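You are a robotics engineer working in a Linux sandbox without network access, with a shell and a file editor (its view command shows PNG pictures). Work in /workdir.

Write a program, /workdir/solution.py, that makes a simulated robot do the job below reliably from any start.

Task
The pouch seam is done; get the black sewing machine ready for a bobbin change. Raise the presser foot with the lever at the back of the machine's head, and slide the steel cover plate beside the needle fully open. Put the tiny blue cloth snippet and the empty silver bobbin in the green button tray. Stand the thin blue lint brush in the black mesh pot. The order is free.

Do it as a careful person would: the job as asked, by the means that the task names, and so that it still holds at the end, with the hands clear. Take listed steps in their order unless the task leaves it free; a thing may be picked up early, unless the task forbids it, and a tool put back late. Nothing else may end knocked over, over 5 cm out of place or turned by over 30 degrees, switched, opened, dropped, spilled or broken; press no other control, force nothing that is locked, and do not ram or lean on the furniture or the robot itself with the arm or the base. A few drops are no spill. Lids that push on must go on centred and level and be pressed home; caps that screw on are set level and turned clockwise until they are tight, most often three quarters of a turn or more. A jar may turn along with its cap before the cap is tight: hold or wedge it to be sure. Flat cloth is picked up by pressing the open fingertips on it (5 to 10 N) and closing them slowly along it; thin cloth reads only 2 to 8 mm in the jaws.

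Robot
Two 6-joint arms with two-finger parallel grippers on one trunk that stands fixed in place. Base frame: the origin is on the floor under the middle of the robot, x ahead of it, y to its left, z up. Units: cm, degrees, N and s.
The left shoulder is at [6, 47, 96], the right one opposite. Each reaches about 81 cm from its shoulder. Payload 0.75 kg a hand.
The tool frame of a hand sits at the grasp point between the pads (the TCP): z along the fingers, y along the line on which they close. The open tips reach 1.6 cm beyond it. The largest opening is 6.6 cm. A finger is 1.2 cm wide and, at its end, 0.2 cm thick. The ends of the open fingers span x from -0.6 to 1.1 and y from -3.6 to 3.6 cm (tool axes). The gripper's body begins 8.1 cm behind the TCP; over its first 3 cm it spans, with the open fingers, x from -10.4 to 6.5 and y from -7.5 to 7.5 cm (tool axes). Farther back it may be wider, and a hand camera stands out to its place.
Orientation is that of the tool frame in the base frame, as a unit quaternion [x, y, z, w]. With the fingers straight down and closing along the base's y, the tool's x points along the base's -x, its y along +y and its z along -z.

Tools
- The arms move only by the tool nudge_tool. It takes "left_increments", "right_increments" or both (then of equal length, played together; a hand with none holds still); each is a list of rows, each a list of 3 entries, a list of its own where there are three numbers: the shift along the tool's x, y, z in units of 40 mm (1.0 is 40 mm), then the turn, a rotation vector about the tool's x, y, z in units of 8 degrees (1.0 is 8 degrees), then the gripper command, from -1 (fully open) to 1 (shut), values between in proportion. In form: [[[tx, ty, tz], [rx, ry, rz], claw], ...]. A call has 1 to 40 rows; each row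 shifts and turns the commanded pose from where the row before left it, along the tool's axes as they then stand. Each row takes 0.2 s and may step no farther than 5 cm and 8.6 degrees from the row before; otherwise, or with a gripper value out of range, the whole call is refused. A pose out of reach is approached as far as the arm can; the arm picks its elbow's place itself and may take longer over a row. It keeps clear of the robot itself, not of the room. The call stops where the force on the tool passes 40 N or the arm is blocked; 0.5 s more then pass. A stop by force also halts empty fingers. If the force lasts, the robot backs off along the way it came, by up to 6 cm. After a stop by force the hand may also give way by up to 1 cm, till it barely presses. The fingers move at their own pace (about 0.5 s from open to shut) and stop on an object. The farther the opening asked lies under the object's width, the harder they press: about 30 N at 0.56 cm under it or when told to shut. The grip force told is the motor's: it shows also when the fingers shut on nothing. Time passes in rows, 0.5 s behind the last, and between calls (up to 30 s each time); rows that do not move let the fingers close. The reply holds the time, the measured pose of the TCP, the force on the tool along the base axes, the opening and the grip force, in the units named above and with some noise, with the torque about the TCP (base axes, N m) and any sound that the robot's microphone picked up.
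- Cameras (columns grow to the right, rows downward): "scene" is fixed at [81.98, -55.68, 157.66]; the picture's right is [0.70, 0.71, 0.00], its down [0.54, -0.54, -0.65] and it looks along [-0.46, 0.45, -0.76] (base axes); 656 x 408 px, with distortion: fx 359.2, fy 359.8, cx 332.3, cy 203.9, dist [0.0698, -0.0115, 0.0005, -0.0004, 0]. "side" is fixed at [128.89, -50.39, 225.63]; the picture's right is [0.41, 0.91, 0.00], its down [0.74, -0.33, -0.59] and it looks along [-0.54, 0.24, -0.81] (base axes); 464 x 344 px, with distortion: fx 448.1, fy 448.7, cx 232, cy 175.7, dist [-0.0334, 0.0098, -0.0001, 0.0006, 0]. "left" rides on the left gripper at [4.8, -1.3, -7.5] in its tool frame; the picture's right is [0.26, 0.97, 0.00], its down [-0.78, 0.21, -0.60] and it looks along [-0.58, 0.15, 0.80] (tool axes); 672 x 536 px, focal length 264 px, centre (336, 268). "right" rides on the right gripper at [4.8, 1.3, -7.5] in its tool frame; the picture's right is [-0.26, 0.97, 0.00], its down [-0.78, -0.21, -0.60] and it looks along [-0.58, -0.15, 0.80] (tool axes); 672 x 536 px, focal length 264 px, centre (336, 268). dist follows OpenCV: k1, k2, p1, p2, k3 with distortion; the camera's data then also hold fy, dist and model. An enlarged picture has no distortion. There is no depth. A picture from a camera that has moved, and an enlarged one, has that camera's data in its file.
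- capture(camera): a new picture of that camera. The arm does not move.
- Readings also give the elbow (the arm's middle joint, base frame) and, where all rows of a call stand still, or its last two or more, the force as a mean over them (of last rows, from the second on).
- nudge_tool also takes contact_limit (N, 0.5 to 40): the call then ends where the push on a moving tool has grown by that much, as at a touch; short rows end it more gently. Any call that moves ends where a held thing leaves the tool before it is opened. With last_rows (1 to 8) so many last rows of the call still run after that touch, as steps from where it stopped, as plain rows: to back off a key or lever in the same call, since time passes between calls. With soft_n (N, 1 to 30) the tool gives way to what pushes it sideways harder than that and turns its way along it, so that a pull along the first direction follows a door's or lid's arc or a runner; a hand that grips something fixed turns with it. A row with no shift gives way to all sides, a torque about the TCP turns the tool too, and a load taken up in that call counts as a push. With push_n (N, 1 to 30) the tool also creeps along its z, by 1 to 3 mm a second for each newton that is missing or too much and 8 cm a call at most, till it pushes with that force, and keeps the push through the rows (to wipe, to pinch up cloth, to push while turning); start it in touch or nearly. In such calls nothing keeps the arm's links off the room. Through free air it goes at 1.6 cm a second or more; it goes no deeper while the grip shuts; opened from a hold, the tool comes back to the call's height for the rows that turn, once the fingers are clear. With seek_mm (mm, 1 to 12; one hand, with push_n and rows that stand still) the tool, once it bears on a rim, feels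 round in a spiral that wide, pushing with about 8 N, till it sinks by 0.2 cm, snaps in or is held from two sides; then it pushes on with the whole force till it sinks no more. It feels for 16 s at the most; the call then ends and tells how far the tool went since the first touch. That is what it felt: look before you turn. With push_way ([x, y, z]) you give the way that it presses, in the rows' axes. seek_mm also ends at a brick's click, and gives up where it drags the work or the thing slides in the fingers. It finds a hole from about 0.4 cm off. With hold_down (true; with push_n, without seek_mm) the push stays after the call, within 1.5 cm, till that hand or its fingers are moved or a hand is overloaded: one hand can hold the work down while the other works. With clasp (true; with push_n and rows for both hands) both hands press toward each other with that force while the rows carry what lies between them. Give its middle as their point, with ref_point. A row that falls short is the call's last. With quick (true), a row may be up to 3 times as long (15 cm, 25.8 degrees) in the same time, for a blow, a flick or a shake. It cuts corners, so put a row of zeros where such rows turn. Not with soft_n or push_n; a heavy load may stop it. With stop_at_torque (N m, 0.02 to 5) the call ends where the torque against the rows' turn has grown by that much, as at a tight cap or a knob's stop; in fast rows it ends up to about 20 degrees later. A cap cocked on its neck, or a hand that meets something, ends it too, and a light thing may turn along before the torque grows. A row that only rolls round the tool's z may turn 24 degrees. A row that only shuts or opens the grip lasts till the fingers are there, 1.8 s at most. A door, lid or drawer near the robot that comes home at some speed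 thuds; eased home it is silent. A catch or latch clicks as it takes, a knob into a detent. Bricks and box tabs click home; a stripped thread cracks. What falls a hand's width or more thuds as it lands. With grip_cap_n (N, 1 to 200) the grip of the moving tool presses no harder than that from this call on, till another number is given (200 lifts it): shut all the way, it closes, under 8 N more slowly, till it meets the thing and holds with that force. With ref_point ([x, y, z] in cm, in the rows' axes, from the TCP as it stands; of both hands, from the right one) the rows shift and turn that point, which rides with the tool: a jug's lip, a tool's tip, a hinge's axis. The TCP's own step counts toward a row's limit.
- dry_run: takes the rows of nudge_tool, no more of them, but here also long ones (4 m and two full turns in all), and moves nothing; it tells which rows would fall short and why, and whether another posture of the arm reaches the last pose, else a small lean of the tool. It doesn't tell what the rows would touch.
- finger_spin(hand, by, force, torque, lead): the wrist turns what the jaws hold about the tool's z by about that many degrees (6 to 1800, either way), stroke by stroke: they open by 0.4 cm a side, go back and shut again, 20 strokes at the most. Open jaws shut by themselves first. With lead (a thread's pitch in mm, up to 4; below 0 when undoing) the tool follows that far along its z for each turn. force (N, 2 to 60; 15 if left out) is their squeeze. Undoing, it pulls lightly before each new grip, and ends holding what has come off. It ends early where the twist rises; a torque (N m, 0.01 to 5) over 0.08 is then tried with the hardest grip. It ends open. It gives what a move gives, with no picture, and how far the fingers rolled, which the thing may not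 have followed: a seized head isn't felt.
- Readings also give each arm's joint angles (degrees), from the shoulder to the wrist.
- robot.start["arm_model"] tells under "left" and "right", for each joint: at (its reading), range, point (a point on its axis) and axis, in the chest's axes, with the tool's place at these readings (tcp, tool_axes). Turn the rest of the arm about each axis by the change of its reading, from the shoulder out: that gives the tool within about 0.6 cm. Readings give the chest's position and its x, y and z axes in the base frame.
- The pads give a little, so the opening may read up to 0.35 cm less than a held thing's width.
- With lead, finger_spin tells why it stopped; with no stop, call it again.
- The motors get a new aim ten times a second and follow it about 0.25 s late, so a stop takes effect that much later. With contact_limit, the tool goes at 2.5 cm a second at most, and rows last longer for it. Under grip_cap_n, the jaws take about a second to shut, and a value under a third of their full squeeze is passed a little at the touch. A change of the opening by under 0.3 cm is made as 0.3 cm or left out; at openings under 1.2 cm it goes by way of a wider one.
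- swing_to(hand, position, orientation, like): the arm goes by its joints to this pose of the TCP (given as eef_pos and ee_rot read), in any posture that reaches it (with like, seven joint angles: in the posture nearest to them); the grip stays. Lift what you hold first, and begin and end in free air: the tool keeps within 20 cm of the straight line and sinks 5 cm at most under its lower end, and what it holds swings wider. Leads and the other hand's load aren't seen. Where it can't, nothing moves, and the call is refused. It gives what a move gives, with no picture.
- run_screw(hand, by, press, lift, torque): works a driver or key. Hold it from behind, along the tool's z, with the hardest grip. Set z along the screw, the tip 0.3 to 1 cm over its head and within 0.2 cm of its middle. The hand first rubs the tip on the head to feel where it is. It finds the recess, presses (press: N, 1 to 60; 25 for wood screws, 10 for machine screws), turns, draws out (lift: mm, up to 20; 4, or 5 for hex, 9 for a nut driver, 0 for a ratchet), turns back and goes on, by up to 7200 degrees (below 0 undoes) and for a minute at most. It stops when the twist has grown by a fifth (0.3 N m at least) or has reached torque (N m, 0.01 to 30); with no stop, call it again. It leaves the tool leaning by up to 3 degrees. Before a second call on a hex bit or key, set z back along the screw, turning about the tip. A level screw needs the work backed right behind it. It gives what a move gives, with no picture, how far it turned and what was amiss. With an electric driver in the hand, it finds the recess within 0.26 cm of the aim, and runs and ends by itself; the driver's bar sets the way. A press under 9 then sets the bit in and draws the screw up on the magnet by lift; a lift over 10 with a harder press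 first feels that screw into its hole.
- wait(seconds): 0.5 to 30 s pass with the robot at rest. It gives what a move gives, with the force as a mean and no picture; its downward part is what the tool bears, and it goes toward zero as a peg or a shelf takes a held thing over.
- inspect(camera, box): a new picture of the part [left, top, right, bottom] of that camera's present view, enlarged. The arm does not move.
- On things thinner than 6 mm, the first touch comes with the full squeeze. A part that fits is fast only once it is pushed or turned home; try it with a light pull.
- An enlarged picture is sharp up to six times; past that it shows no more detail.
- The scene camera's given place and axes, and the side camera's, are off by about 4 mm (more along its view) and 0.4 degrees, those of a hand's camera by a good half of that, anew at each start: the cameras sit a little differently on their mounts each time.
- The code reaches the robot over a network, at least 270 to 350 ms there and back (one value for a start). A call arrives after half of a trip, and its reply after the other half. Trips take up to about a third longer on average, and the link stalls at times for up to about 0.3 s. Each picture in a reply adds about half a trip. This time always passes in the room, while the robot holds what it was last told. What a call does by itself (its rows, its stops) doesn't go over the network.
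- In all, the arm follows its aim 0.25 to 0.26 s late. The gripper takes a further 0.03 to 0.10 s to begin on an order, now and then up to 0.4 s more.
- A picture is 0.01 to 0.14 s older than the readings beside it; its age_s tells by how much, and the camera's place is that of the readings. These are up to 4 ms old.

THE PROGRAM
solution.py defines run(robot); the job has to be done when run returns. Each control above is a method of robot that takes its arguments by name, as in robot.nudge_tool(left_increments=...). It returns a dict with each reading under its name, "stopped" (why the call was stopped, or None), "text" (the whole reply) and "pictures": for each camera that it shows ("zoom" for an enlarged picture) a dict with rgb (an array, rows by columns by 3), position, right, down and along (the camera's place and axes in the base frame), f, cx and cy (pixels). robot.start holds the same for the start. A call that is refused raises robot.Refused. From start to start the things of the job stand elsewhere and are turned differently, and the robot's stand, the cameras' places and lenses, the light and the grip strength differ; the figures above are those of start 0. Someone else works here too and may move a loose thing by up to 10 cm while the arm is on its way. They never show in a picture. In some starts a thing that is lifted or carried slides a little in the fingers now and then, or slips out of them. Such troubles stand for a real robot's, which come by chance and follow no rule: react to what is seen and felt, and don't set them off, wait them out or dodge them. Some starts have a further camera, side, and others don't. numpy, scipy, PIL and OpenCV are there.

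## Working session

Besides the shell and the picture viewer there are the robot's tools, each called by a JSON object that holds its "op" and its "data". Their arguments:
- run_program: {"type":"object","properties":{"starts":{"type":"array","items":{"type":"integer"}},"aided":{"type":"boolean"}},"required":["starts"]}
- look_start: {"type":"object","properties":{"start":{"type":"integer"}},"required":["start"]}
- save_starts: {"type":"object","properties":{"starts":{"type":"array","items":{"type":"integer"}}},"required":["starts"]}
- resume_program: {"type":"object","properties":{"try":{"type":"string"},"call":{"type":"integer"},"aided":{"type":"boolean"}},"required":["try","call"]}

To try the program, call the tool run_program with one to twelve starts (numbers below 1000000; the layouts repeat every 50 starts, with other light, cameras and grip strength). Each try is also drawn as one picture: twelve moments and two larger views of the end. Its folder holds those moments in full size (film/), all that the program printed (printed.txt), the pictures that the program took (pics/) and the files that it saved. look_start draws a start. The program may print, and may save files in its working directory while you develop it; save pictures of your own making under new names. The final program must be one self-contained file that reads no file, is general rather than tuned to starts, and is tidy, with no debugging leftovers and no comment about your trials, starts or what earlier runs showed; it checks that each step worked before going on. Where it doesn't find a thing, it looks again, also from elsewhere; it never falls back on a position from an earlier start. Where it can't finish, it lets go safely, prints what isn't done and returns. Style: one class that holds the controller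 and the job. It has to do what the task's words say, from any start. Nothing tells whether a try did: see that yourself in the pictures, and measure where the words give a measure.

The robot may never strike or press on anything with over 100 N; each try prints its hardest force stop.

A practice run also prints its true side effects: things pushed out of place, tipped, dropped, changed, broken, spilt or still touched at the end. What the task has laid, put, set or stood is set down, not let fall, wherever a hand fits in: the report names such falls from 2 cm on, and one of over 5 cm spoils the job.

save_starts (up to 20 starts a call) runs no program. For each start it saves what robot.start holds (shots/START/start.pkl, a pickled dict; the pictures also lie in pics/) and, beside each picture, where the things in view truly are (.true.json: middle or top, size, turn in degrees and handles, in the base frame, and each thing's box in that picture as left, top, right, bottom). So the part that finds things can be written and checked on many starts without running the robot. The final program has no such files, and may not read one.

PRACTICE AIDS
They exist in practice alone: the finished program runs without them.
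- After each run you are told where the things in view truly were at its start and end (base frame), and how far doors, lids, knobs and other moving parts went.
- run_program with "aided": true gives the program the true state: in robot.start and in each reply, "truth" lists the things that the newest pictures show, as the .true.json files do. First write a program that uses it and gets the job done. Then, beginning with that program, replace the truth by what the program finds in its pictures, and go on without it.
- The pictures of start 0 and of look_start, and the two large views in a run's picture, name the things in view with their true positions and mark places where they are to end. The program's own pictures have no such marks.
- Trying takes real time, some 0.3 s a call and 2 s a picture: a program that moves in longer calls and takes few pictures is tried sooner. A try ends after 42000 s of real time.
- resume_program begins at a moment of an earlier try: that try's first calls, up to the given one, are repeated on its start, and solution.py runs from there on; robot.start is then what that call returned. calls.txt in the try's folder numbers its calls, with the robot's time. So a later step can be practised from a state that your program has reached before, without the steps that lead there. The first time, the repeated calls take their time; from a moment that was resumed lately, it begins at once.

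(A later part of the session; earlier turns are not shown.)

View /workdir/v/b.png

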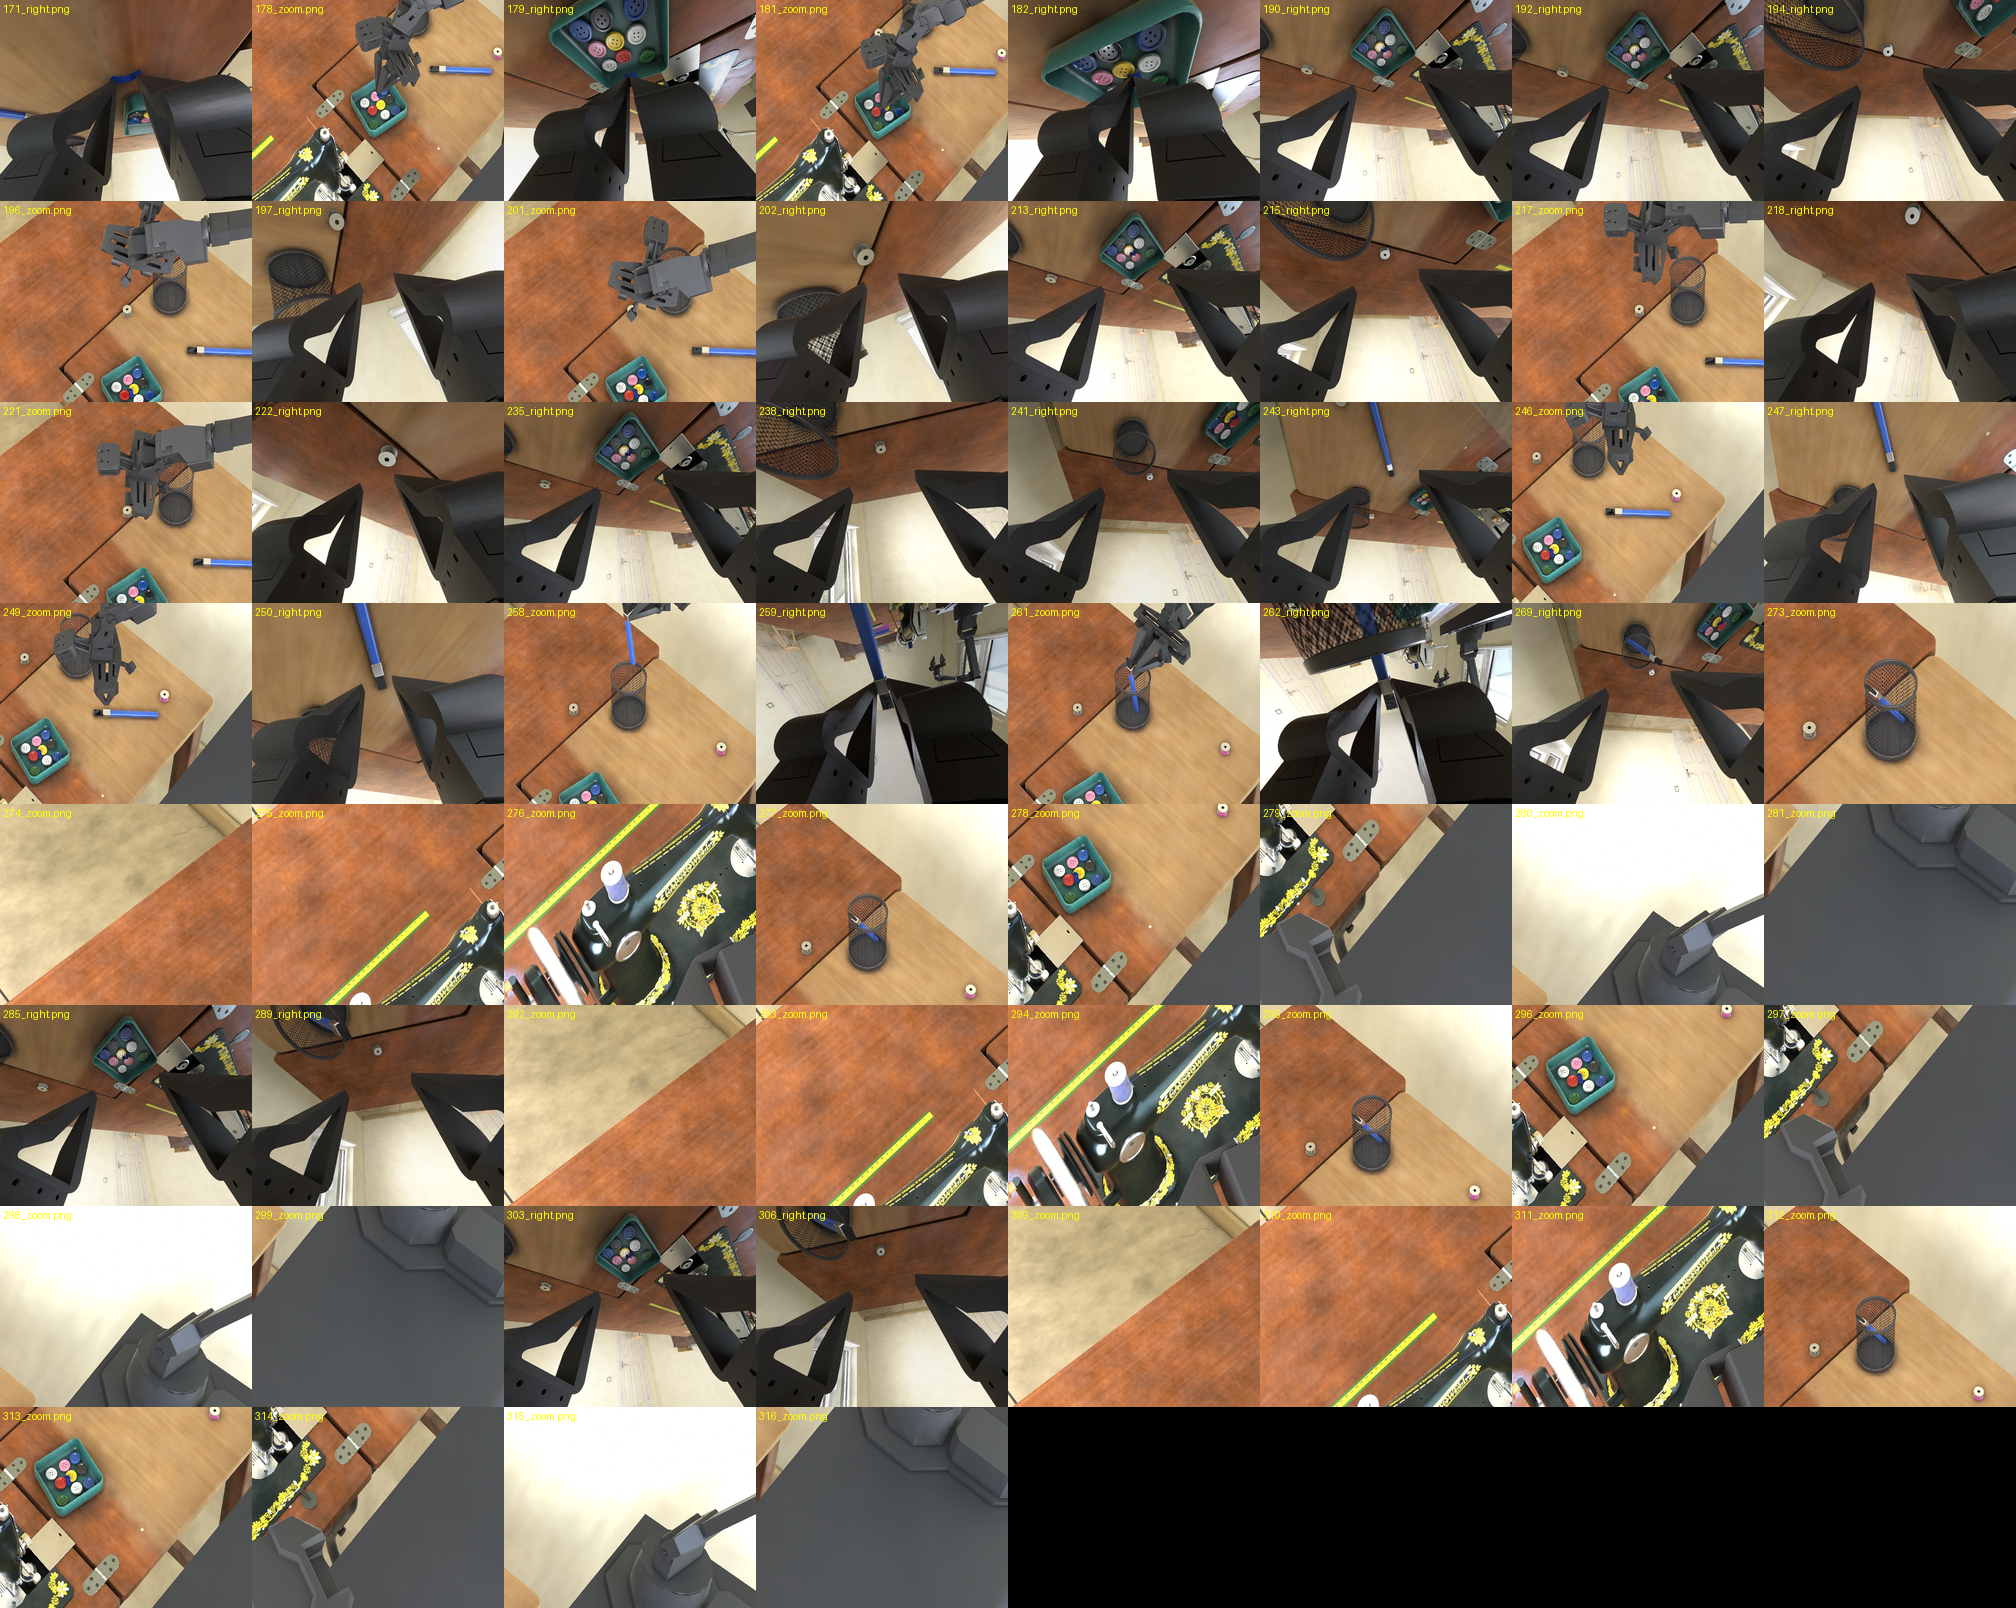

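```bash
cd /workdir && sed -n 1,112p solution.py
```

```text
"""Gets the sewing machine ready for a bobbin change and tidies the table leaf beside it."""

import itertools
import math
from functools import partial
from types import SimpleNamespace

import cv2
import numpy as np
from scipy.optimize import least_squares
from scipy.spatial.transform import Rotation

STEPS = {"foot": "raise the presser foot", "plate": "slide the cover plate open",
         "snippet": "put the snippet in the tray", "bobbin": "put the empty bobbin in the tray",
         "brush": "stand the lint brush in the pot"}

# Lengths are in cm, angles in degrees.
TOP = 75.8
WORK_AREA = np.array([[22.0, -48.0], [76.0, 46.0]])
FULL_OPENING = 6.6

# The things of the job.
TRAY_SIDE, TRAY_HEIGHT, BUTTON_TOP = 10.0, 2.6, TOP + 0.8
POT_RADIUS, POT_HEIGHT, POT_FLOOR = 4.0, 9.8, TOP + 0.4
BOBBIN_RADIUS, BOBBIN_HEIGHT = 1.0, 1.2
BRUSH_LENGTH, HANDLE_LENGTH, BRUSH_HEIGHT = 15.0, 11.3, 0.8

# The machine, from the middle of its shut cover plate: x across the bed, y toward the hand wheel.
BED_TOP = 76.0
BED_OUTLINE = [(-7.5 - 3.2j, -3.3 - 3.2j), (3.3 - 3.2j, 7.7 - 3.2j), (-8.8 - 2j, -8.8 + 12j), (9.05 - 2j, 9.05 + 20j)]
PLATE_OUTLINE = [(-3 - 3.15j, 3 - 3.15j), (-3.1 - 3j, -3.1 + 3j), (3.1 - 3j, 3.1 + 3j), (-3 + 3.2j, 3 + 3.2j)]
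LEVER_PIVOT, LEVER_PADDLE, LEVER_SWING = np.array([-3.5, 4.7, 87.2]), np.array([-5.7, 4.7, 82.6]), 80.0
PLATE_LENGTH, PLATE_TRAVEL, NEARLY_OPEN = 6.35, 5.2, 4.85
LEAF_MIDDLE, LEAF_HALF = np.array([3.0, -31.0]), np.array([17.8, 22.3])

# For each thing to carry: the jaws' opening to take it, and the widths that they read on it.
OPENING = {"bobbin": 3.4, "snippet": 2.2, "brush": 3.0}
HELD_WIDTH = {"bobbin": (0.9, 2.5), "snippet": (0.03, 1.0), "brush": (0.45, 1.9)}
RETREAT = 7.0

# A tray whose outline fits less well than this is partly hidden, and its place is unsure.
CLEAR_FIT = 0.26

# How far from the tray a thing has to lie for the fingers to fit, and how far the tray may be shifted for that.
FINGER_ROOM, TRAY_LEEWAY = 1.9, 3.0

# In N. Folded cloth is held lightly, or it jumps away when it is let go.
CLOTH_SQUEEZE, FULL_SQUEEZE = 7, 200

# Upright shapes to keep clear of: middle, half sides, rounding, top, and whether hollow.
SHAPES = {
    "machine": [((0, 6), (3.5, 3.8), 0, 96.5, False), ((-1.9, 2.4), (1.4, 1.3), 0, 87.6, False),
                ((-6, 4.7), (3, 0.6), 0, 89.3, False), ((0, 24), (5, 16), 0, 100, False)],
    "tray": [((0, 0), (4.1, 4.1), 1.0, TOP + TRAY_HEIGHT, True)],
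    "pot": [((0, 0), (0, 0), POT_RADIUS, TOP + POT_HEIGHT, False)],
    "brush": [((0, 0), (BRUSH_LENGTH / 2, 0.7), 0, TOP + BRUSH_HEIGHT, False)],
    "filled pot": [((0, 0), (0, 0), 6.0, POT_FLOOR + BRUSH_LENGTH, False)],
    "snippet": [((0, 0), (1.2, 0), 0.4, TOP + 0.4, False)],
    "bobbin": [((0, 0), (0, 0), BOBBIN_RADIUS, TOP + BOBBIN_HEIGHT, False)],
    "wound bobbin": [((0, 0), (0, 0), BOBBIN_RADIUS, TOP + BOBBIN_HEIGHT, False)],
}

# From shoulder to wrist: up to where an arm moves and feels well, and how far it may stretch if it must.
EASY_SPAN, STRETCHED_SPAN = 58.0, 59.5

# Stances of the hands, high over the table: place, heading and lean.
WAYPOINT = {"left": ([24, 22, 110], -50), "right": ([32, -28, 106], 30)}
PARKED = {"left": ([12, 72, 112], 76), "right": ([24, -50, 110], -10)}
OUTLOOKS = {
    "left": [([32, 8, 106], -50), ([32, 8, 106], 30), ([38, 0, 100], -50, 25), ([30, -2, 98], 0, 40),
             ([36, -2, 97], -10, 10), ([26, 6, 100], 10, 40), ([28, 18, 106], -70, -5)],
    "right": [([32, -24, 104], 20), ([38, -18, 96], -30), ([38, -18, 96], 115), ([50, -14, 96], 35, 30),
              ([44, -28, 96], 90, 35), ([42, -22, 96], -60, 30), ([36, -10, 104], 55, -10)],
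}
SWEEP = [([x, y, 96], heading, 20) for x, y, heading in (
    (34, -32, 0), (46, -36, 10), (50, -22, 30), (34, -16, 20), (34, -6, 60), (48, -8, 45), (44, -20, -50),
    (44, -28, 100))]

# In the tool frame: the middle of the fingers' pads, where they take small things, and the middle and
# half width of their ends.
PAD, PINCH, TIP = (np.array([0.25, 0.0, z]) for z in (0.8, 1.15, 1.6))
TIP_HALF = 0.63

# How far each joint stays behind its command, for its friction.
FRICTION_LAG = np.array([0.13, 1.05, 0.55, 0.1, 0.35, 0.15])

# Expected size of an arm's errors: six joint offsets, three sags, then turn and shift of the
# hand camera on its mount, and of the map against the base.
ERROR_SPREAD = np.array([2, 2, 2, 4, 4, 4] + [0.6] * 3 + [0.25] * 6 + [0.35] * 3 + [0.7] * 3)


class BobbinChange:
    def __init__(self, robot):
        self.robot = robot
        self.reading = robot.start
        self.arms = {hand: self.make_arm(hand) for hand in ("left", "right")}
        self.left, self.right = self.arms["left"], self.arms["right"]
        self.grid = self.make_grid(WORK_AREA[0] - 4, WORK_AREA[1] + 4, 0.1)
        self.map_detail = self.map_valid = None
        self.things = {}
        self.held = None
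        self.missed = []
        self.tray_before = {}
        self.tray_spots = []
        self.tray_shift = np.zeros(3)
        self.plate_open = 0.0
        self.pot_filled = False
        self.longest_span = EASY_SPAN

    # ------------------------------------------------------------ geometry

    @staticmethod
```

```bash
cd /workdir && sed -n 1244,1640p solution.py
```

```text
    # ------------------------------------------------- taking and carrying

    def grip_pose(self, place, axes, level, opening=0.0, point=PINCH):
        """The tool pose with a point of the jaws over a place and its lowest fingertip at a level."""
        pose = self.pose([*place, 0], axes) @ self.pose(-point)
        lowest = TIP - np.sign(axes[2]) * [TIP_HALF, opening / 2, 0]
        return self.shifted(pose, [0, 0, level - self.carry(pose, lowest)[2]])

    def best_grip(self, name, options, least=-0.1):
        """The best of these grips that keeps out of the tray; those like one that has missed count as worse."""
        for option in options:
            option.cost += sum(np.all(np.less(self.gap(option.pose, pose), (2, 12))) for pose in self.missed)
        solids = [(*shape, False) for *shape, _ in self.solids(but=[name])]
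        return self.best(self.right, options, self.hand_points(self.right, OPENING[name]), solids, least, 1.5)

    def holds(self, name):
        low, high = HELD_WIDTH[name]
        return low < self.width(self.right) < high

    def has_lost(self):
        """Whether what was held is surely gone; thin cloth may still hang in jaws that read as shut."""
        return self.held.name != "snippet" and not self.holds(self.held.name)

    def lower_to(self, pose):
        """Brings the right hand straight down to a pose; False if something is in the way."""
        return (self.settle(self.right, self.shifted(pose, [0, 0, 1.5]), within=0.15)
                and self.settle(self.right, pose, within=0.15, tries=3))

    @staticmethod
    def cloth_point(axes):
        """The point of the fingertips to set on cloth: their middle, or nearer their low corners if they lean."""
        return TIP - [np.clip(2 * axes[2, 0], -0.5, 0.5), 0, 0]

    def cloth_miss(self):
        """The level shift that would bring the pressed fingertips onto the cloth that shows between them."""
        view, pose = self.shoot("right"), self.where(self.right)
        point = self.carry(pose, self.cloth_point(pose))
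        point[2] = self.carry(pose, TIP)[2] - TIP_HALF * abs(pose[2, 0]) + 0.1
        across, steps = np.cross(pose[:3, 1], [0, 0, 1]), np.linspace(-1.2, 1.2, 49)
        pixels = self.project(view, [[point + step * across + along * pose[:3, 1] for step in steps]
                                     for along in np.linspace(-0.7, 0.7, 8)])
        blue = cv2.remap(self.blueness(view.rgb).astype(np.float32), pixels.astype(np.float32), None, cv2.INTER_LINEAR)
        return across * (blue * steps).sum() / max(blue.sum(), 20)

    def pinch_cloth(self):
        """Presses the fingertips on the snippet, anew if they came down on its edge, and draws them together."""
        arm = self.right
        for tries_left in (2, 1, 0):
            self.jaws(arm, *[arm.opening] * 5, **self.press_down(arm, 5))
            miss = self.cloth_miss()
            if np.linalg.norm(miss) < max(0.22, 0.55 - abs(self.where(arm)[2, 0])) or not tries_left:
                break
            pose = self.shifted(self.where(arm), miss - [0, 0, 0.05])
            self.settle(arm, self.shifted(self.where(arm), [0, 0, 4]), within=0.8)
            self.lower_to(pose)
        self.jaws(arm, *np.linspace(arm.opening, 0, 8), 0, 0, 0, grip_cap_n=CLOTH_SQUEEZE, **self.press_down(arm, 5))

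    def pick(self, name, grip, points):
        """Takes a thing and lifts it; False if it has been moved meanwhile or doesn't come along."""
        arm, place = self.right, self.things[name].place
        arm.opening = OPENING[name]
        for height in (POT_HEIGHT + 2, 4):
            arrived = self.travel(arm, self.shifted(grip.pose, [0, 0, height]))
            if self.has_moved(name):
                return False
        pose = self.shifted(grip.pose, [*(self.things[name].place - place), 0])
        self.missed.append(pose)
        if not (arrived and self.lower_to(pose)):
            self.ease_off(arm)
            self.settle(arm, self.shifted(self.where(arm), [0, 0, 6]), within=0.8)
            self.note(self.overview())
            return False
        if name == "snippet":
            self.pinch_cloth()
        else:
            self.jaws(arm, 0)
        if self.holds(name):
            self.held = SimpleNamespace(name=name, points=points, origin=pose)
            self.settle(arm, self.shifted(pose, [0, 0, 3]), within=0.8, step=0.6)
        if self.held is None or self.has_lost():
            self.release(name)
            return False
        self.missed.clear()
        del self.things[name]
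        return True

    def release(self, name, backward=False):
        """Opens the fingers and draws them away, upward or along their own line."""
        arm, self.held = self.right, None
        self.ease_off(arm)
        if name == "snippet":
            self.jaws(arm, 0, 0, 0, grip_cap_n=CLOTH_SQUEEZE / 2)
            self.jaws(arm, *np.repeat([0.55, 0.9, 1.3], 3))
        self.jaws(arm, OPENING[name] - 0.4, grip_cap_n=FULL_SQUEEZE)
        here = self.where(arm)
        self.settle(arm, here @ self.pose([0, 0, -RETREAT]) if backward else self.shifted(here, [0, 0, 4]), within=0.8)

    def put_back(self):
        """Sets what is held down where it was taken."""
        arm, held = self.right, self.held
        if not self.has_lost():
            self.travel(arm, self.shifted(held.origin, [0, 0, 3]))
            self.settle(arm, self.shifted(held.origin, [0, 0, 0.2]), within=0.2)
        self.release(held.name)

    def deliver(self, vessel, plan, height):
        """Lowers what is held into a vessel, by the spot that a plan gives; None if that fails."""
        arm, checked = self.right, False
        for _ in range(5):
            spot = plan()
            if spot is None:
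                break
            above = self.shifted(spot.pose, [0, 0, height])
            arrived = self.travel(arm, above)
            if self.has_lost():
                break
            moved = self.has_moved(vessel)
            if moved is None and not checked:
                checked = self.find(vessel) is not None
                if not checked:
                    break
            elif arrived and not moved:
                self.settle(arm, spot.pose, within=0.25, step=1.0, tries=3)
                if self.distance(arm, spot.pose) < 1.6 and not self.has_moved(vessel):
                    return spot
                self.settle(arm, above, within=0.6)
        self.put_back()
        return None

    # ------------------------------------------------------------ the tray

    def tray_spot(self, name, up=None):
        """How to hold the hand to set a thing down in the tray, if it may be with this way in the hand up."""
        arm, tray = self.right, self.things["tray"]
        options = []
        for cell in np.ndindex(5, 5):
            offset = self.turn("z", tray.yaw)[:2, :2] @ (np.array(cell) - 2) * 1.1
            place = tray.place + offset
            colours = np.concatenate([self.ring(tray.view, place, radius, BUTTON_TOP) for radius in (0.5, 1.0)])
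            cost = colours.std(axis=0).mean() if name == "bobbin" else 0
            cost += np.sum(offset ** 2) / 12
            cost += 3 * sum(np.linalg.norm(offset - other) < 2.2 for other in self.tray_spots)
            for swerve, lean, drop in itertools.product((0, -20, 20), range(0, 61, 10), (0.4, 1.0, 1.5)):
                axes = self.pointing(self.bearing(arm, place) + swerve, lean)
                tipping = 0 if up is None else 7 * np.linalg.norm(axes[2] - up)
                options.append(self.option(cost + lean / 45 + 2 * drop + tipping,
                                           self.grip_pose(place, axes, BUTTON_TOP + drop), offset=offset))
        return self.best(arm, options, self.hand_points(arm, 3.0), self.solids(but=[name]), 0.2, 1.5)

    def tray_stroke(self, name):
        """How to draw the tray from inside clear of a thing; None if there is no need or no room for it."""
        arm, tray, points = self.right, self.things["tray"], self.hand_points(self.right, 0)
        reach = 1.2 if name == "snippet" else 0
        thing = self.carry(self.frame(self.things[name], TOP), [[-reach, 0, 0], [0, 0, 0], [reach, 0, 0]])
        walls = [(self.frame(tray), *SHAPES["tray"][0][1:])]
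        if self.clearance(np.eye(4), thing, walls) > FINGER_ROOM:
            return None
        machine, options = self.frame(self.things["machine"]), []
        others = self.solids(but=["tray"]) + [(machine, (3.1, PLATE_TRAVEL + 3.2), 0, BED_TOP, False)]
        for turn, length in itertools.product(range(0, 360, 90), (1.0, 1.5, 2.0)):
            moving = self.frame(tray, TOP) @ self.pose([0, 0, 0], self.turn("z", turn))
            way, front = moving[:3, 0], [[TRAY_SIDE / 2 + length, aside, 0] for aside in np.linspace(-4.7, 4.7, 20)]
            on_leaf = self.carry(np.linalg.inv(machine) @ moving, [length, 0, 0])[:2] - LEAF_MIDDLE
            if (self.clearance(self.pose(-length * way), thing, walls) < FINGER_ROOM + 0.2
                    or self.clearance(moving, np.array(front), others) < 0.3 or (np.abs(on_leaf) > LEAF_HALF - 3).any()
                    or np.linalg.norm(self.tray_shift + length * way) > TRAY_LEEWAY):
                continue
            for swerve, lean in itertools.product((0, -20, 20), range(0, 41, 10)):
                axes = self.pointing(self.bearing(arm, tray.place) + swerve, lean)
                pose = self.grip_pose(tray.place, axes, BUTTON_TOP + 0.7)
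                places = self.carry(np.linalg.inv(moving) @ pose, points)
                free = TRAY_SIDE / 2 - 0.3 - places[places[:, 2] < TRAY_HEIGHT, 0].max()
                options.append(self.option(abs(length - 1.5) + lean / 45, pose, self.shifted(pose, (free + length) * way),
                                           shift=length * way))
        return self.best(arm, options, points, self.solids(but=["tray"]), 0.5)

    def draw_tray(self, stroke):
        """Sets the shut fingers into the tray and draws it along by its wall."""
        arm, (first, last) = self.right, stroke.poses
        arm.opening = 0
        if not self.travel(arm, self.shifted(first, [0, 0, 4])) or self.has_moved("tray"):
            return
        self.tray_shift += stroke.shift
        if self.settle(arm, first, within=0.25):
            self.settle(arm, last, within=0.25, step=0.4, tries=2)
            self.settle(arm, self.shifted(self.where(arm), -stroke.shift), within=0.5)
        self.settle(arm, self.shifted(self.where(arm), [0, 0, 4]), within=0.8)

    def snippet_grip(self):
        """The grip on the snippet, closing along it if there is room."""
        snippet, options = self.things["snippet"], []
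        for turn, lean in itertools.product(range(0, 360, 10), range(-30, 61, 5)):
            axes = self.pointing(snippet.yaw + turn, lean)
            pose = self.grip_pose(snippet.place, axes, TOP + 0.05, point=self.cloth_point(axes))
            askew = abs(math.cos(math.radians(turn)))
            options.append(self.option(abs(lean) / 45 + max(0, abs(lean) - 25) / 8 + 6 * askew, pose))
        return self.best_grip("snippet", options)

    def bobbin_grip(self):
        """The grip on the bobbin, if it may be at the lean that the tray will need."""
        spot, options = self.tray_spot("bobbin"), []
        for heading, bank, lean in itertools.product(range(0, 360, 15), (0, -12, 12, -22, 22), range(-30, 56, 5)):
            axes = self.turn("z", heading) @ self.turn("x", bank) @ self.pointing(0, lean)
            tipping = 0 if spot is None else 5 * np.linalg.norm(axes[2] - spot.pose[2, :3])
            level = TOP + (0.05 if bank else 0.2)
            pose = self.grip_pose(self.things["bobbin"].place, axes, level, OPENING["bobbin"] - 0.6)
            options.append(self.option(abs(lean) / 90 + abs(bank) / 10 + tipping, pose))
        return self.best_grip("bobbin", options)

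    def stow(self, name):
        """Puts the snippet or the bobbin in the tray."""
        points = TIP + np.array(list(itertools.product((-1, 1), (-1, 1), (-0.5, 0.6))))
        for _ in range(8):
            tray = self.find("tray")
            if tray is None:
                return False
            if self.in_tray(name):
                del self.tray_before[name]
                return True
            if self.find(name) is None:
                if name == "bobbin" and name in self.tray_before and self.has_gained(tray, self.tray_before[name]):
                    return True
                return any("tray" in self.note(self.look_at("tray", aside)) and self.in_tray(name)
                           for aside in (50, -50))
            stroke = self.tray_stroke(name)
            if stroke is not None:
                self.draw_tray(stroke)
                continue
            grip = self.bobbin_grip() if name == "bobbin" else self.snippet_grip()
            if grip is None:
                return False
            picked = self.pick(name, grip, points)
            self.tray_before[name] = tray
            if picked:
                up = grip.pose[2, :3] if name == "bobbin" else None
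                spot = self.deliver("tray", partial(self.tray_spot, name, up), 4)
                if spot is not None:
                    self.release(name)
                    self.tray_spots.append(spot.offset)
        return False

    # ------------------------------------------------------------ the brush

    def lying(self, brush):
        return self.frame(brush, TOP + BRUSH_HEIGHT / 2)

    def brush_grip(self, along, lean, roll, skew=0, bank=0):
        """A grip across the brush, with the brush's pose in the hand once the jaws have squared it."""
        spot = self.lying(self.things["brush"]) @ self.pose([along, 0, 0], self.turn("z", skew))
        axes = spot[:3, :3] @ self.turn("x", bank) @ self.pointing(180, lean, roll)
        pose = self.grip_pose(spot[:2, 3], axes, TOP + (0.05 if bank else 0.12), OPENING["brush"] - 0.6)
        return self.option(abs(lean) / 45 + abs(skew) / 15 + abs(bank) / 10, pose,
                           hold=np.linalg.inv(pose) @ spot @ self.pose([-along, 0, 0]), layout=None)

    def brush_points(self, frame):
        return self.carry(frame, [[along, 0, 0] for along in np.linspace(-BRUSH_LENGTH / 2, BRUSH_LENGTH / 2, 16)])

    def pot_spot(self, hold):
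        """How to hold the hand to stand the brush on the pot's floor, bristles up, best with the pot left in sight."""
        arm, pot = self.right, self.things["pot"]
        options, sight = [], np.linspace([*pot.place, TOP + POT_HEIGHT / 2], self.plain_view("scene").pose[:3, 3], 60)
        for swerve, tilt in itertools.product(range(-105, 106, 15), (-10, 0, 10, 20)):
            standing = self.turn("z", self.bearing(arm, pot.place) + swerve) @ self.turn("y", -90 - tilt)
            brush = self.pose([*pot.place, POT_FLOOR + 4.6], standing) @ self.pose([BRUSH_LENGTH / 2 - 4.5, 0, 0])
            pose = brush @ np.linalg.inv(hold)
            above = self.shifted(pose, [0, 0, POT_HEIGHT + 2])
            hiding = max(0, 11 - np.linalg.norm(sight - self.carry(above, [0, 0, -12]), axis=1).min())
            options.append(self.option(abs(tilt) / 20 + hiding / 4, pose, above, pose @ self.pose([0, 0, -RETREAT])))
        return self.best(arm, options, self.hand_points(arm, OPENING["brush"]), self.solids(but=["brush"]), 0.8)

    def standing_holds(self):
        """The ways to hold the brush near its bristles that let it be stood in the pot, each with its cost."""
        holds = []
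        for along, lean, roll in itertools.product((4.6, 3.0), range(-10, 51, 10), (0, 180)):
            grip = self.brush_grip(along, lean, roll)
            spot = self.pot_spot(grip.hold)
            if spot is not None:
                holds.append((grip.hold, grip.cost + spot.cost + (4.6 - along) / 3))
        return holds

    def standing_grip(self, brush, holds):
        """The best grip that takes a brush lying thus in one of these holds."""
        options = [self.option(cost, self.lying(brush) @ np.linalg.inv(hold), hold=hold, layout=None)
                   for hold, cost in holds]
        return self.best_grip("brush", options, 0.3)

    def free_layouts(self):
        """Free places on the leaf to lay the brush with its bristles toward the arm, the handiest first."""
        machine, layouts = self.frame(self.things["machine"]), []
        walls = [(frame, half, rounding, math.inf, False) for frame, half, rounding, *_ in self.solids(but=["brush"])]
        for x, y, swerve in itertools.product(range(-12, 13, 3), range(-15, 16, 3), range(-90, 91, 30)):
            place = self.carry(machine, [*(LEAF_MIDDLE + [x, y]), 0])[:2]
            layout = SimpleNamespace(place=place, yaw=self.bearing(self.right, place) + 180 + swerve)
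            points = self.brush_points(self.frame(layout, TOP))
            room = min(self.clearance(np.eye(4), points, walls),
                       (LEAF_HALF - np.abs(self.carry(np.linalg.inv(machine), points)[:, :2] - LEAF_MIDDLE)).min())
            layout.cost = np.linalg.norm(place - self.things["brush"].place) / 12 + abs(swerve) / 90 + max(0, 4 - room)
            if room > 2:
                layouts.append(layout)
        return sorted(layouts, key=lambda layout: layout.cost)

    def turning_grip(self, holds):
        """A grip to lay the brush down again, turned so that it can be taken in one of these holds."""
        grips, others = [], self.solids(but=["brush"])
        for along, *angles in itertools.product((0, -2.5, 2.5, -5, 5), range(-40, 41, 10), (0, 180), (0, -25, 25),
                                                (0, -15, 15)):
            grip = self.best_grip("brush", [self.brush_grip(along, *angles)])
            if grip is not None and self.clearance(np.eye(4), self.brush_points(grip.pose @ grip.hold), others) > 0.7:
                grip.cost += abs(along) / 4
                grips.append(grip)
        grips, turns = sorted(grips, key=lambda grip: grip.cost)[:60], []
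        for layout in self.free_layouts():
            then = self.standing_grip(layout, holds)
            lay = then and self.best_grip("brush", [
                self.option(grip.cost, self.lying(layout) @ np.linalg.inv(grip.hold), grip=grip)
                for grip in grips], 0.5)
            if lay is not None:
                turns.append(self.option(lay.cost + then.cost + layout.cost, lay.grip.pose, lay.pose,
                                         hold=lay.grip.hold, layout=layout))
            if len(turns) == 20:
                break
        return min(turns, key=lambda turn: turn.cost, default=None)

    def brush_stands(self):
        """Whether a hand's view and the scene camera's show the brush in the pot."""
        pot = self.find("pot")
        if pot is None or "brush" in self.things:
            return False
        self.park(self.right)
        return self.in_pot([pot.view, self.look_closely("scene", np.array([*pot.place, TOP + 6]), 12)])

    def stand_brush(self):
        for _ in range(7):
            if self.pot_filled and self.brush_stands():
                return True
            if self.find("pot") is None or self.find("brush") is None:
                return False
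            self.pot_filled = False
            holds = self.standing_holds()
            grip = self.standing_grip(self.things["brush"], holds) or self.turning_grip(holds)
            if grip is None:
                return False
            if not self.pick("brush", grip, self.brush_points(grip.hold)):
                continue
            if grip.layout is not None:
                self.held.origin = grip.poses[1]
                self.put_back()
                self.things["brush"] = grip.layout
                continue
            if self.deliver("pot", partial(self.pot_spot, grip.hold), POT_HEIGHT + 2) is not None:
                self.release("brush", backward=True)
            self.pot_filled = True
        return False

    # ------------------------------------------------------------- the job

    def strays(self, names):
        """Which of these things lie on the table after all."""
        for name in names:
            self.things.pop(name, None)
        seen = self.note(self.overview())
        return [name for name in names if name in seen & self.things.keys() and name in self.note(self.look_at(name))]

    def attempt(self, action, *arguments):
        """What an action gives; None if the robot refuses one of its calls."""
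        try:
            return action(*arguments)
        except self.robot.Refused as refusal:
            print("Refused:", refusal)
            return None

    def work(self):
        steps = {"foot": self.raise_foot, "plate": self.open_plate, "snippet": partial(self.stow, "snippet"),
                 "bobbin": partial(self.stow, "bobbin"), "brush": self.stand_brush}
        undone = list(steps)
        surveyed = any(self.attempt(self.survey, shift) for shift in ([0, 0, 0], [2, -3, 3], [-2, 2, 1]))
        for _ in range(3):
            if not (surveyed and undone):
                break
            for name in list(undone):
                if self.attempt(steps[name]):
                    undone.remove(name)
                if self.held is not None:
                    self.attempt(self.put_back)
            undone += self.attempt(self.strays, [name for name in OPENING if name not in undone]) or []
            self.longest_span = STRETCHED_SPAN
        for arm in self.arms.values():
            self.attempt(self.park, arm)
        print("Not done: " + "; ".join(STEPS[name] for name in undone) if undone else "All done.")


def run(robot):
    BobbinChange(robot).work()
```

```bash
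cd /workdir && sed -n 113,347p solution.py
```

```text
    def pose(place, axes=None):
        matrix = np.eye(4)
        matrix[:3, 3] = place
        if axes is not None:
            matrix[:3, :3] = axes
        return matrix

    @staticmethod
    def turn(axis, degrees):
        i, j = {"x": (1, 2), "y": (2, 0), "z": (0, 1)}[axis]
        c, s = math.cos(math.radians(degrees)), math.sin(math.radians(degrees))
        matrix = np.eye(3)
        matrix[i, i], matrix[i, j], matrix[j, i], matrix[j, j] = c, -s, s, c
        return matrix

    @staticmethod
    def carry(pose, points):
        return np.asarray(points, float) @ pose[:3, :3].T + pose[:3, 3]

    @staticmethod
    def heading(vector):
        return math.degrees(math.atan2(vector[1], vector[0]))

    def shifted(self, pose, shift):
        return self.pose(pose[:3, 3] + shift, pose[:3, :3])

    def between(self, start, goal, share):
        spin = Rotation.from_matrix(start[:3, :3].T @ goal[:3, :3]).as_rotvec()
        return self.pose(start[:3, 3] + share * (goal - start)[:3, 3],
                         start[:3, :3] @ Rotation.from_rotvec(share * spin).as_matrix())

    @staticmethod
    def gap(start, goal):
        """Distance and angle between two poses."""
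        cosine = (np.sum(start[:3, :3] * goal[:3, :3]) - 1) / 2
        return np.linalg.norm((goal - start)[:3, 3]), math.degrees(math.acos(np.clip(cosine, -1, 1)))

    def pointing(self, heading, lean=0.0, roll=0.0):
        """Tool axes: fingers leaning from straight down toward a heading, rolled about their own line."""
        return self.turn("z", heading) @ self.turn("y", 180 - lean) @ self.turn("z", roll)

    # ---------------------------------------------------------- kinematics

    def make_arm(self, hand):
        start = self.robot.start
        model = start["arm_model"][hand]
        point = np.array(model["point"])
        upper = point[3] - point[1]
        tool = self.pose(np.add(start["chest position"], model["tcp"]), np.array(model["tool_axes"]).T)
        return SimpleNamespace(
            name=hand, side=np.sign(model["axis"][0][2]),
            shoulder=point[1] + start["chest position"],
            upper=np.linalg.norm(upper), fore=np.linalg.norm(point[5] - point[3]),
            palm=np.linalg.norm(model["tcp"] - point[5]),
            crank=math.degrees(math.atan2(math.hypot(*upper[:2]), upper[2])) - model["at"][1],
            limits=np.delete(model["range"], 2, axis=0),
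            mount=np.linalg.inv(tool) @ self.stated_pose(start["pictures"][hand]),
            errors=np.zeros(len(ERROR_SPREAD)), fixes=[], lag=FRICTION_LAG.copy(), lead=np.zeros(6),
            excess=np.zeros(6), opening=min(start[hand + "_gripper_width"], FULL_OPENING))

    def links(self, arm, joints):
        """Elbow, wrist and tool pose at these joint angles."""
        waist, shoulder, elbow, twist, pitch, roll = joints
        base = self.turn("z", arm.side * waist)
        bend = arm.shoulder + arm.upper * (base @ self.turn("y", shoulder + arm.crank))[:, 2]
        fore = base @ self.turn("y", shoulder + elbow)
        wrist = bend + arm.fore * fore[:, 2]
        axes = fore @ self.turn("z", arm.side * twist) @ self.turn("y", pitch) @ self.turn("z", arm.side * roll)
        return bend, wrist, self.pose(wrist + arm.palm * axes[:, 2], axes)

    def joints(self, arm, pose):
        """Joint angles for a tool pose, elbow up and wrist bent forward."""
        way = pose[:3, 3] - arm.palm * pose[:3, 2] - arm.shoulder
        span = min(np.linalg.norm(way), arm.upper + arm.fore - 1e-6)
        inner = [math.degrees(math.acos(min(1.0, (a * a + span * span - b * b) / (2 * a * span))))
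                 for a, b in ((arm.upper, arm.fore), (arm.fore, arm.upper))]
        slope = math.degrees(math.atan2(math.hypot(*way[:2]), way[2]))
        waist, shoulder = self.heading(way), slope - inner[0] - arm.crank
        rest = (self.turn("z", waist) @ self.turn("y", slope + inner[1])).T @ pose[:3, :3]
        return np.array([arm.side * waist, shoulder, slope + inner[1] - shoulder,
                         arm.side * self.heading(rest[:2, 2]),
                         math.degrees(math.acos(np.clip(rest[2, 2], -1, 1))),
                         arm.side * self.heading([-rest[2, 0], rest[2, 1]])])

    def joint_errors(self, arm, joints, errors):
        """Offsets of the joints, and their sag under the arm's weight."""
        _, shoulder, elbow, twist, pitch, _ = np.radians(joints)
        wrist = np.sin(shoulder + elbow) * np.cos(pitch) + np.cos(shoulder + elbow) * np.sin(pitch) * np.cos(twist)
        fore = np.sin(shoulder + elbow) + wrist / 3
        upper = np.sin(shoulder + math.radians(arm.crank)) + fore
        return errors[:6] + [0, errors[6] * upper / 2, errors[7] * fore, 0, errors[8] * wrist, 0]

    def small_pose(self, six):
        return self.pose(six[3:], Rotation.from_rotvec(six[:3], degrees=True).as_matrix())

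    def map_offset(self, errors):
        middle = self.pose([*WORK_AREA.mean(axis=0), TOP])
        return middle @ self.small_pose(errors[15:21]) @ np.linalg.inv(middle)

    def true_pose(self, arm, read, errors=None):
        """Where the tool lies on the map when the motors read this pose."""
        errors = arm.errors if errors is None else errors
        joints = self.joints(arm, read)
        return self.map_offset(errors) @ self.links(arm, joints + self.joint_errors(arm, joints, errors))[2]

    def motor_joints(self, arm, pose):
        """Motor angles that bring the tool to this pose on the map."""
        joints = self.joints(arm, np.linalg.inv(self.map_offset(arm.errors)) @ pose)
        return joints - self.joint_errors(arm, joints, arm.errors)

    def read_pose(self, arm):
        return self.pose(self.reading[arm.name + "_eef_pos"],
                         Rotation.from_quat(self.reading[arm.name + "_ee_rot"]).as_matrix())

    def where(self, arm):
        return self.true_pose(arm, self.read_pose(arm))

    def width(self, arm):
        return self.reading[arm.name + "_gripper_width"]

    # -------------------------------------------------------------- motion

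    def rows(self, arm, path):
        """Rows that lead the commanded pose through a list of poses, from the first on."""
        rows, claw = [], self.claw(arm.opening)
        for here, goal in zip(path, path[1:]):
            shift = goal[:3, 3] - here[:3, 3]
            spin = Rotation.from_matrix(here[:3, :3].T @ goal[:3, :3]).as_rotvec(degrees=True)
            count = max(1, math.ceil(np.linalg.norm(shift) / 4.8), math.ceil(np.linalg.norm(spin) / 8.3))
            for i in range(count):
                axes = here[:3, :3] @ Rotation.from_rotvec(spin * i / count, degrees=True).as_matrix()
                rows.append([(axes.T @ shift / count / 4).tolist(), (spin / count / 8).tolist(), claw])
        return rows

    @staticmethod
    def claw(opening):
        return float(np.clip(1 - 2 * opening / FULL_OPENING, -1, 1))

    def send(self, arm, rows, **options):
        """Plays rows; False if the robot stopped them."""
        for first in range(0, len(rows), 40):
            self.reading = self.robot.nudge_tool(**{arm.name + "_increments": rows[first:first + 40]}, **options)
            if self.reading["stopped"]:
                arm.lead[:] = arm.excess[:] = 0
                return False
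        return True

    def follow(self, arm, postures, **options):
        """Moves through motor postures, each joint's command running ahead by the lag of its friction."""
        postures = [self.joints(arm, self.read_pose(arm)), *postures]
        leads = [arm.lead]
        for before, after in zip(postures, postures[1:]):
            leads.append(np.clip(leads[-1] + (after - before) / 0.06, -1, 1))
        path = [self.links(arm, posture + lead * arm.lag)[2] for posture, lead in zip(postures, leads)]
        arm.lead = leads[-1]
        if not self.send(arm, self.rows(arm, path), **options):
            return False
        if not options:
            short = postures[-1] - self.joints(arm, self.read_pose(arm))
            arm.excess += short
            learned = arm.lag + 0.08 * (leads[-1] - leads[0]) * np.clip(short + 0.15 * arm.lag * -leads[-1], -1, 1)
            arm.lag = np.clip(learned, 0.3 * FRICTION_LAG, 1.6 * FRICTION_LAG)
        return True

    def ease_off(self, arm):
        """Takes back what the command has run ahead of a blocked arm, so that it doesn't spring when it comes free."""
        here = self.joints(arm, self.read_pose(arm))
        self.send(arm, self.rows(arm, [self.links(arm, here + share * arm.excess)[2] for share in (1, 0.5, 0)]))
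        arm.excess[:] = 0

    def glide(self, arm, *poses, step=1.5, **options):
        """Moves in straight lines through poses on the map, this far in each row."""
        postures, here = [], self.where(arm)
        for goal in poses:
            count = max(1, math.ceil(np.divide(self.gap(here, goal), (step, 7)).max()))
            postures += [self.motor_joints(arm, self.between(here, goal, (i + 1) / count)) for i in range(count)]
            here = goal
        return self.follow(arm, postures, **options)

    def settle(self, arm, pose, within=0.12, step=1.0, tries=5):
        """Moves to a pose, and corrects what friction and sag leave; False if it is stopped or stays far off."""
        for _ in range(tries):
            before = self.distance(arm, pose)
            if before < within:
                break
            if not self.glide(arm, pose, step=step) or self.distance(arm, pose) > max(0.9 * before, within + 0.9):
                return False
        return self.distance(arm, pose) < within + 0.6

    def distance(self, arm, pose):
        return self.gap(self.where(arm), pose)[0]

    def swing(self, arm, *poses):
        """Moves through poses on the map, evenly in the joints."""
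        here, postures = self.joints(arm, self.read_pose(arm)), []
        for goal in (self.motor_joints(arm, pose) for pose in poses):
            way = np.linalg.norm(self.links(arm, goal)[2][:3, 3] - self.links(arm, here)[2][:3, 3])
            count = max(1, math.ceil(np.abs(goal - here).max() / 6), math.ceil(way / 3))
            postures += list(np.linspace(here, goal, count + 1)[1:])
            here = goal
        return self.follow(arm, postures)

    def jaws(self, arm, *openings, **options):
        """Takes the fingers through these openings, a row for each, and gives the width that they end at."""
        arm.opening = openings[-1]
        self.send(arm, [[[0, 0, 0], [0, 0, 0], self.claw(opening)] for opening in openings], **options)
        return self.width(arm)

    # ------------------------------------------------------------ pictures

    def stated_pose(self, picture):
        left, _, right = np.linalg.svd(np.array([picture["right"], picture["down"], picture["along"]]).T)
        return self.pose(picture["position"], left @ right)

    def camera_pose(self, arm, read, errors=None):
        errors = arm.errors if errors is None else errors
        return self.true_pose(arm, read, errors) @ arm.mount @ self.small_pose(errors[9:15])

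    def make_view(self, camera, picture):
        """A picture with its lens and its pose on the map."""
        lens = np.array([[picture["f"], 0, picture["cx"] - 0.5],
                         [0, picture.get("fy", picture["f"]), picture["cy"] - 0.5], [0, 0, 1]])
        view = SimpleNamespace(camera=camera, rgb=np.ascontiguousarray(picture["rgb"], np.uint8), lens=lens,
                               pose=self.stated_pose(picture), read=None)
        if camera in self.arms:
            arm = self.arms[camera]
            view.read = view.pose @ np.linalg.inv(arm.mount)
            view.pose = self.camera_pose(arm, view.read)
        return view

    def shoot(self, camera, box=None):
        if box is None:
            return self.make_view(camera, self.robot.capture(camera=camera)["pictures"][camera])
        reply = self.robot.inspect(camera=camera, box=[int(round(edge)) for edge in box])
        return self.make_view(camera, reply["pictures"]["zoom"])
```

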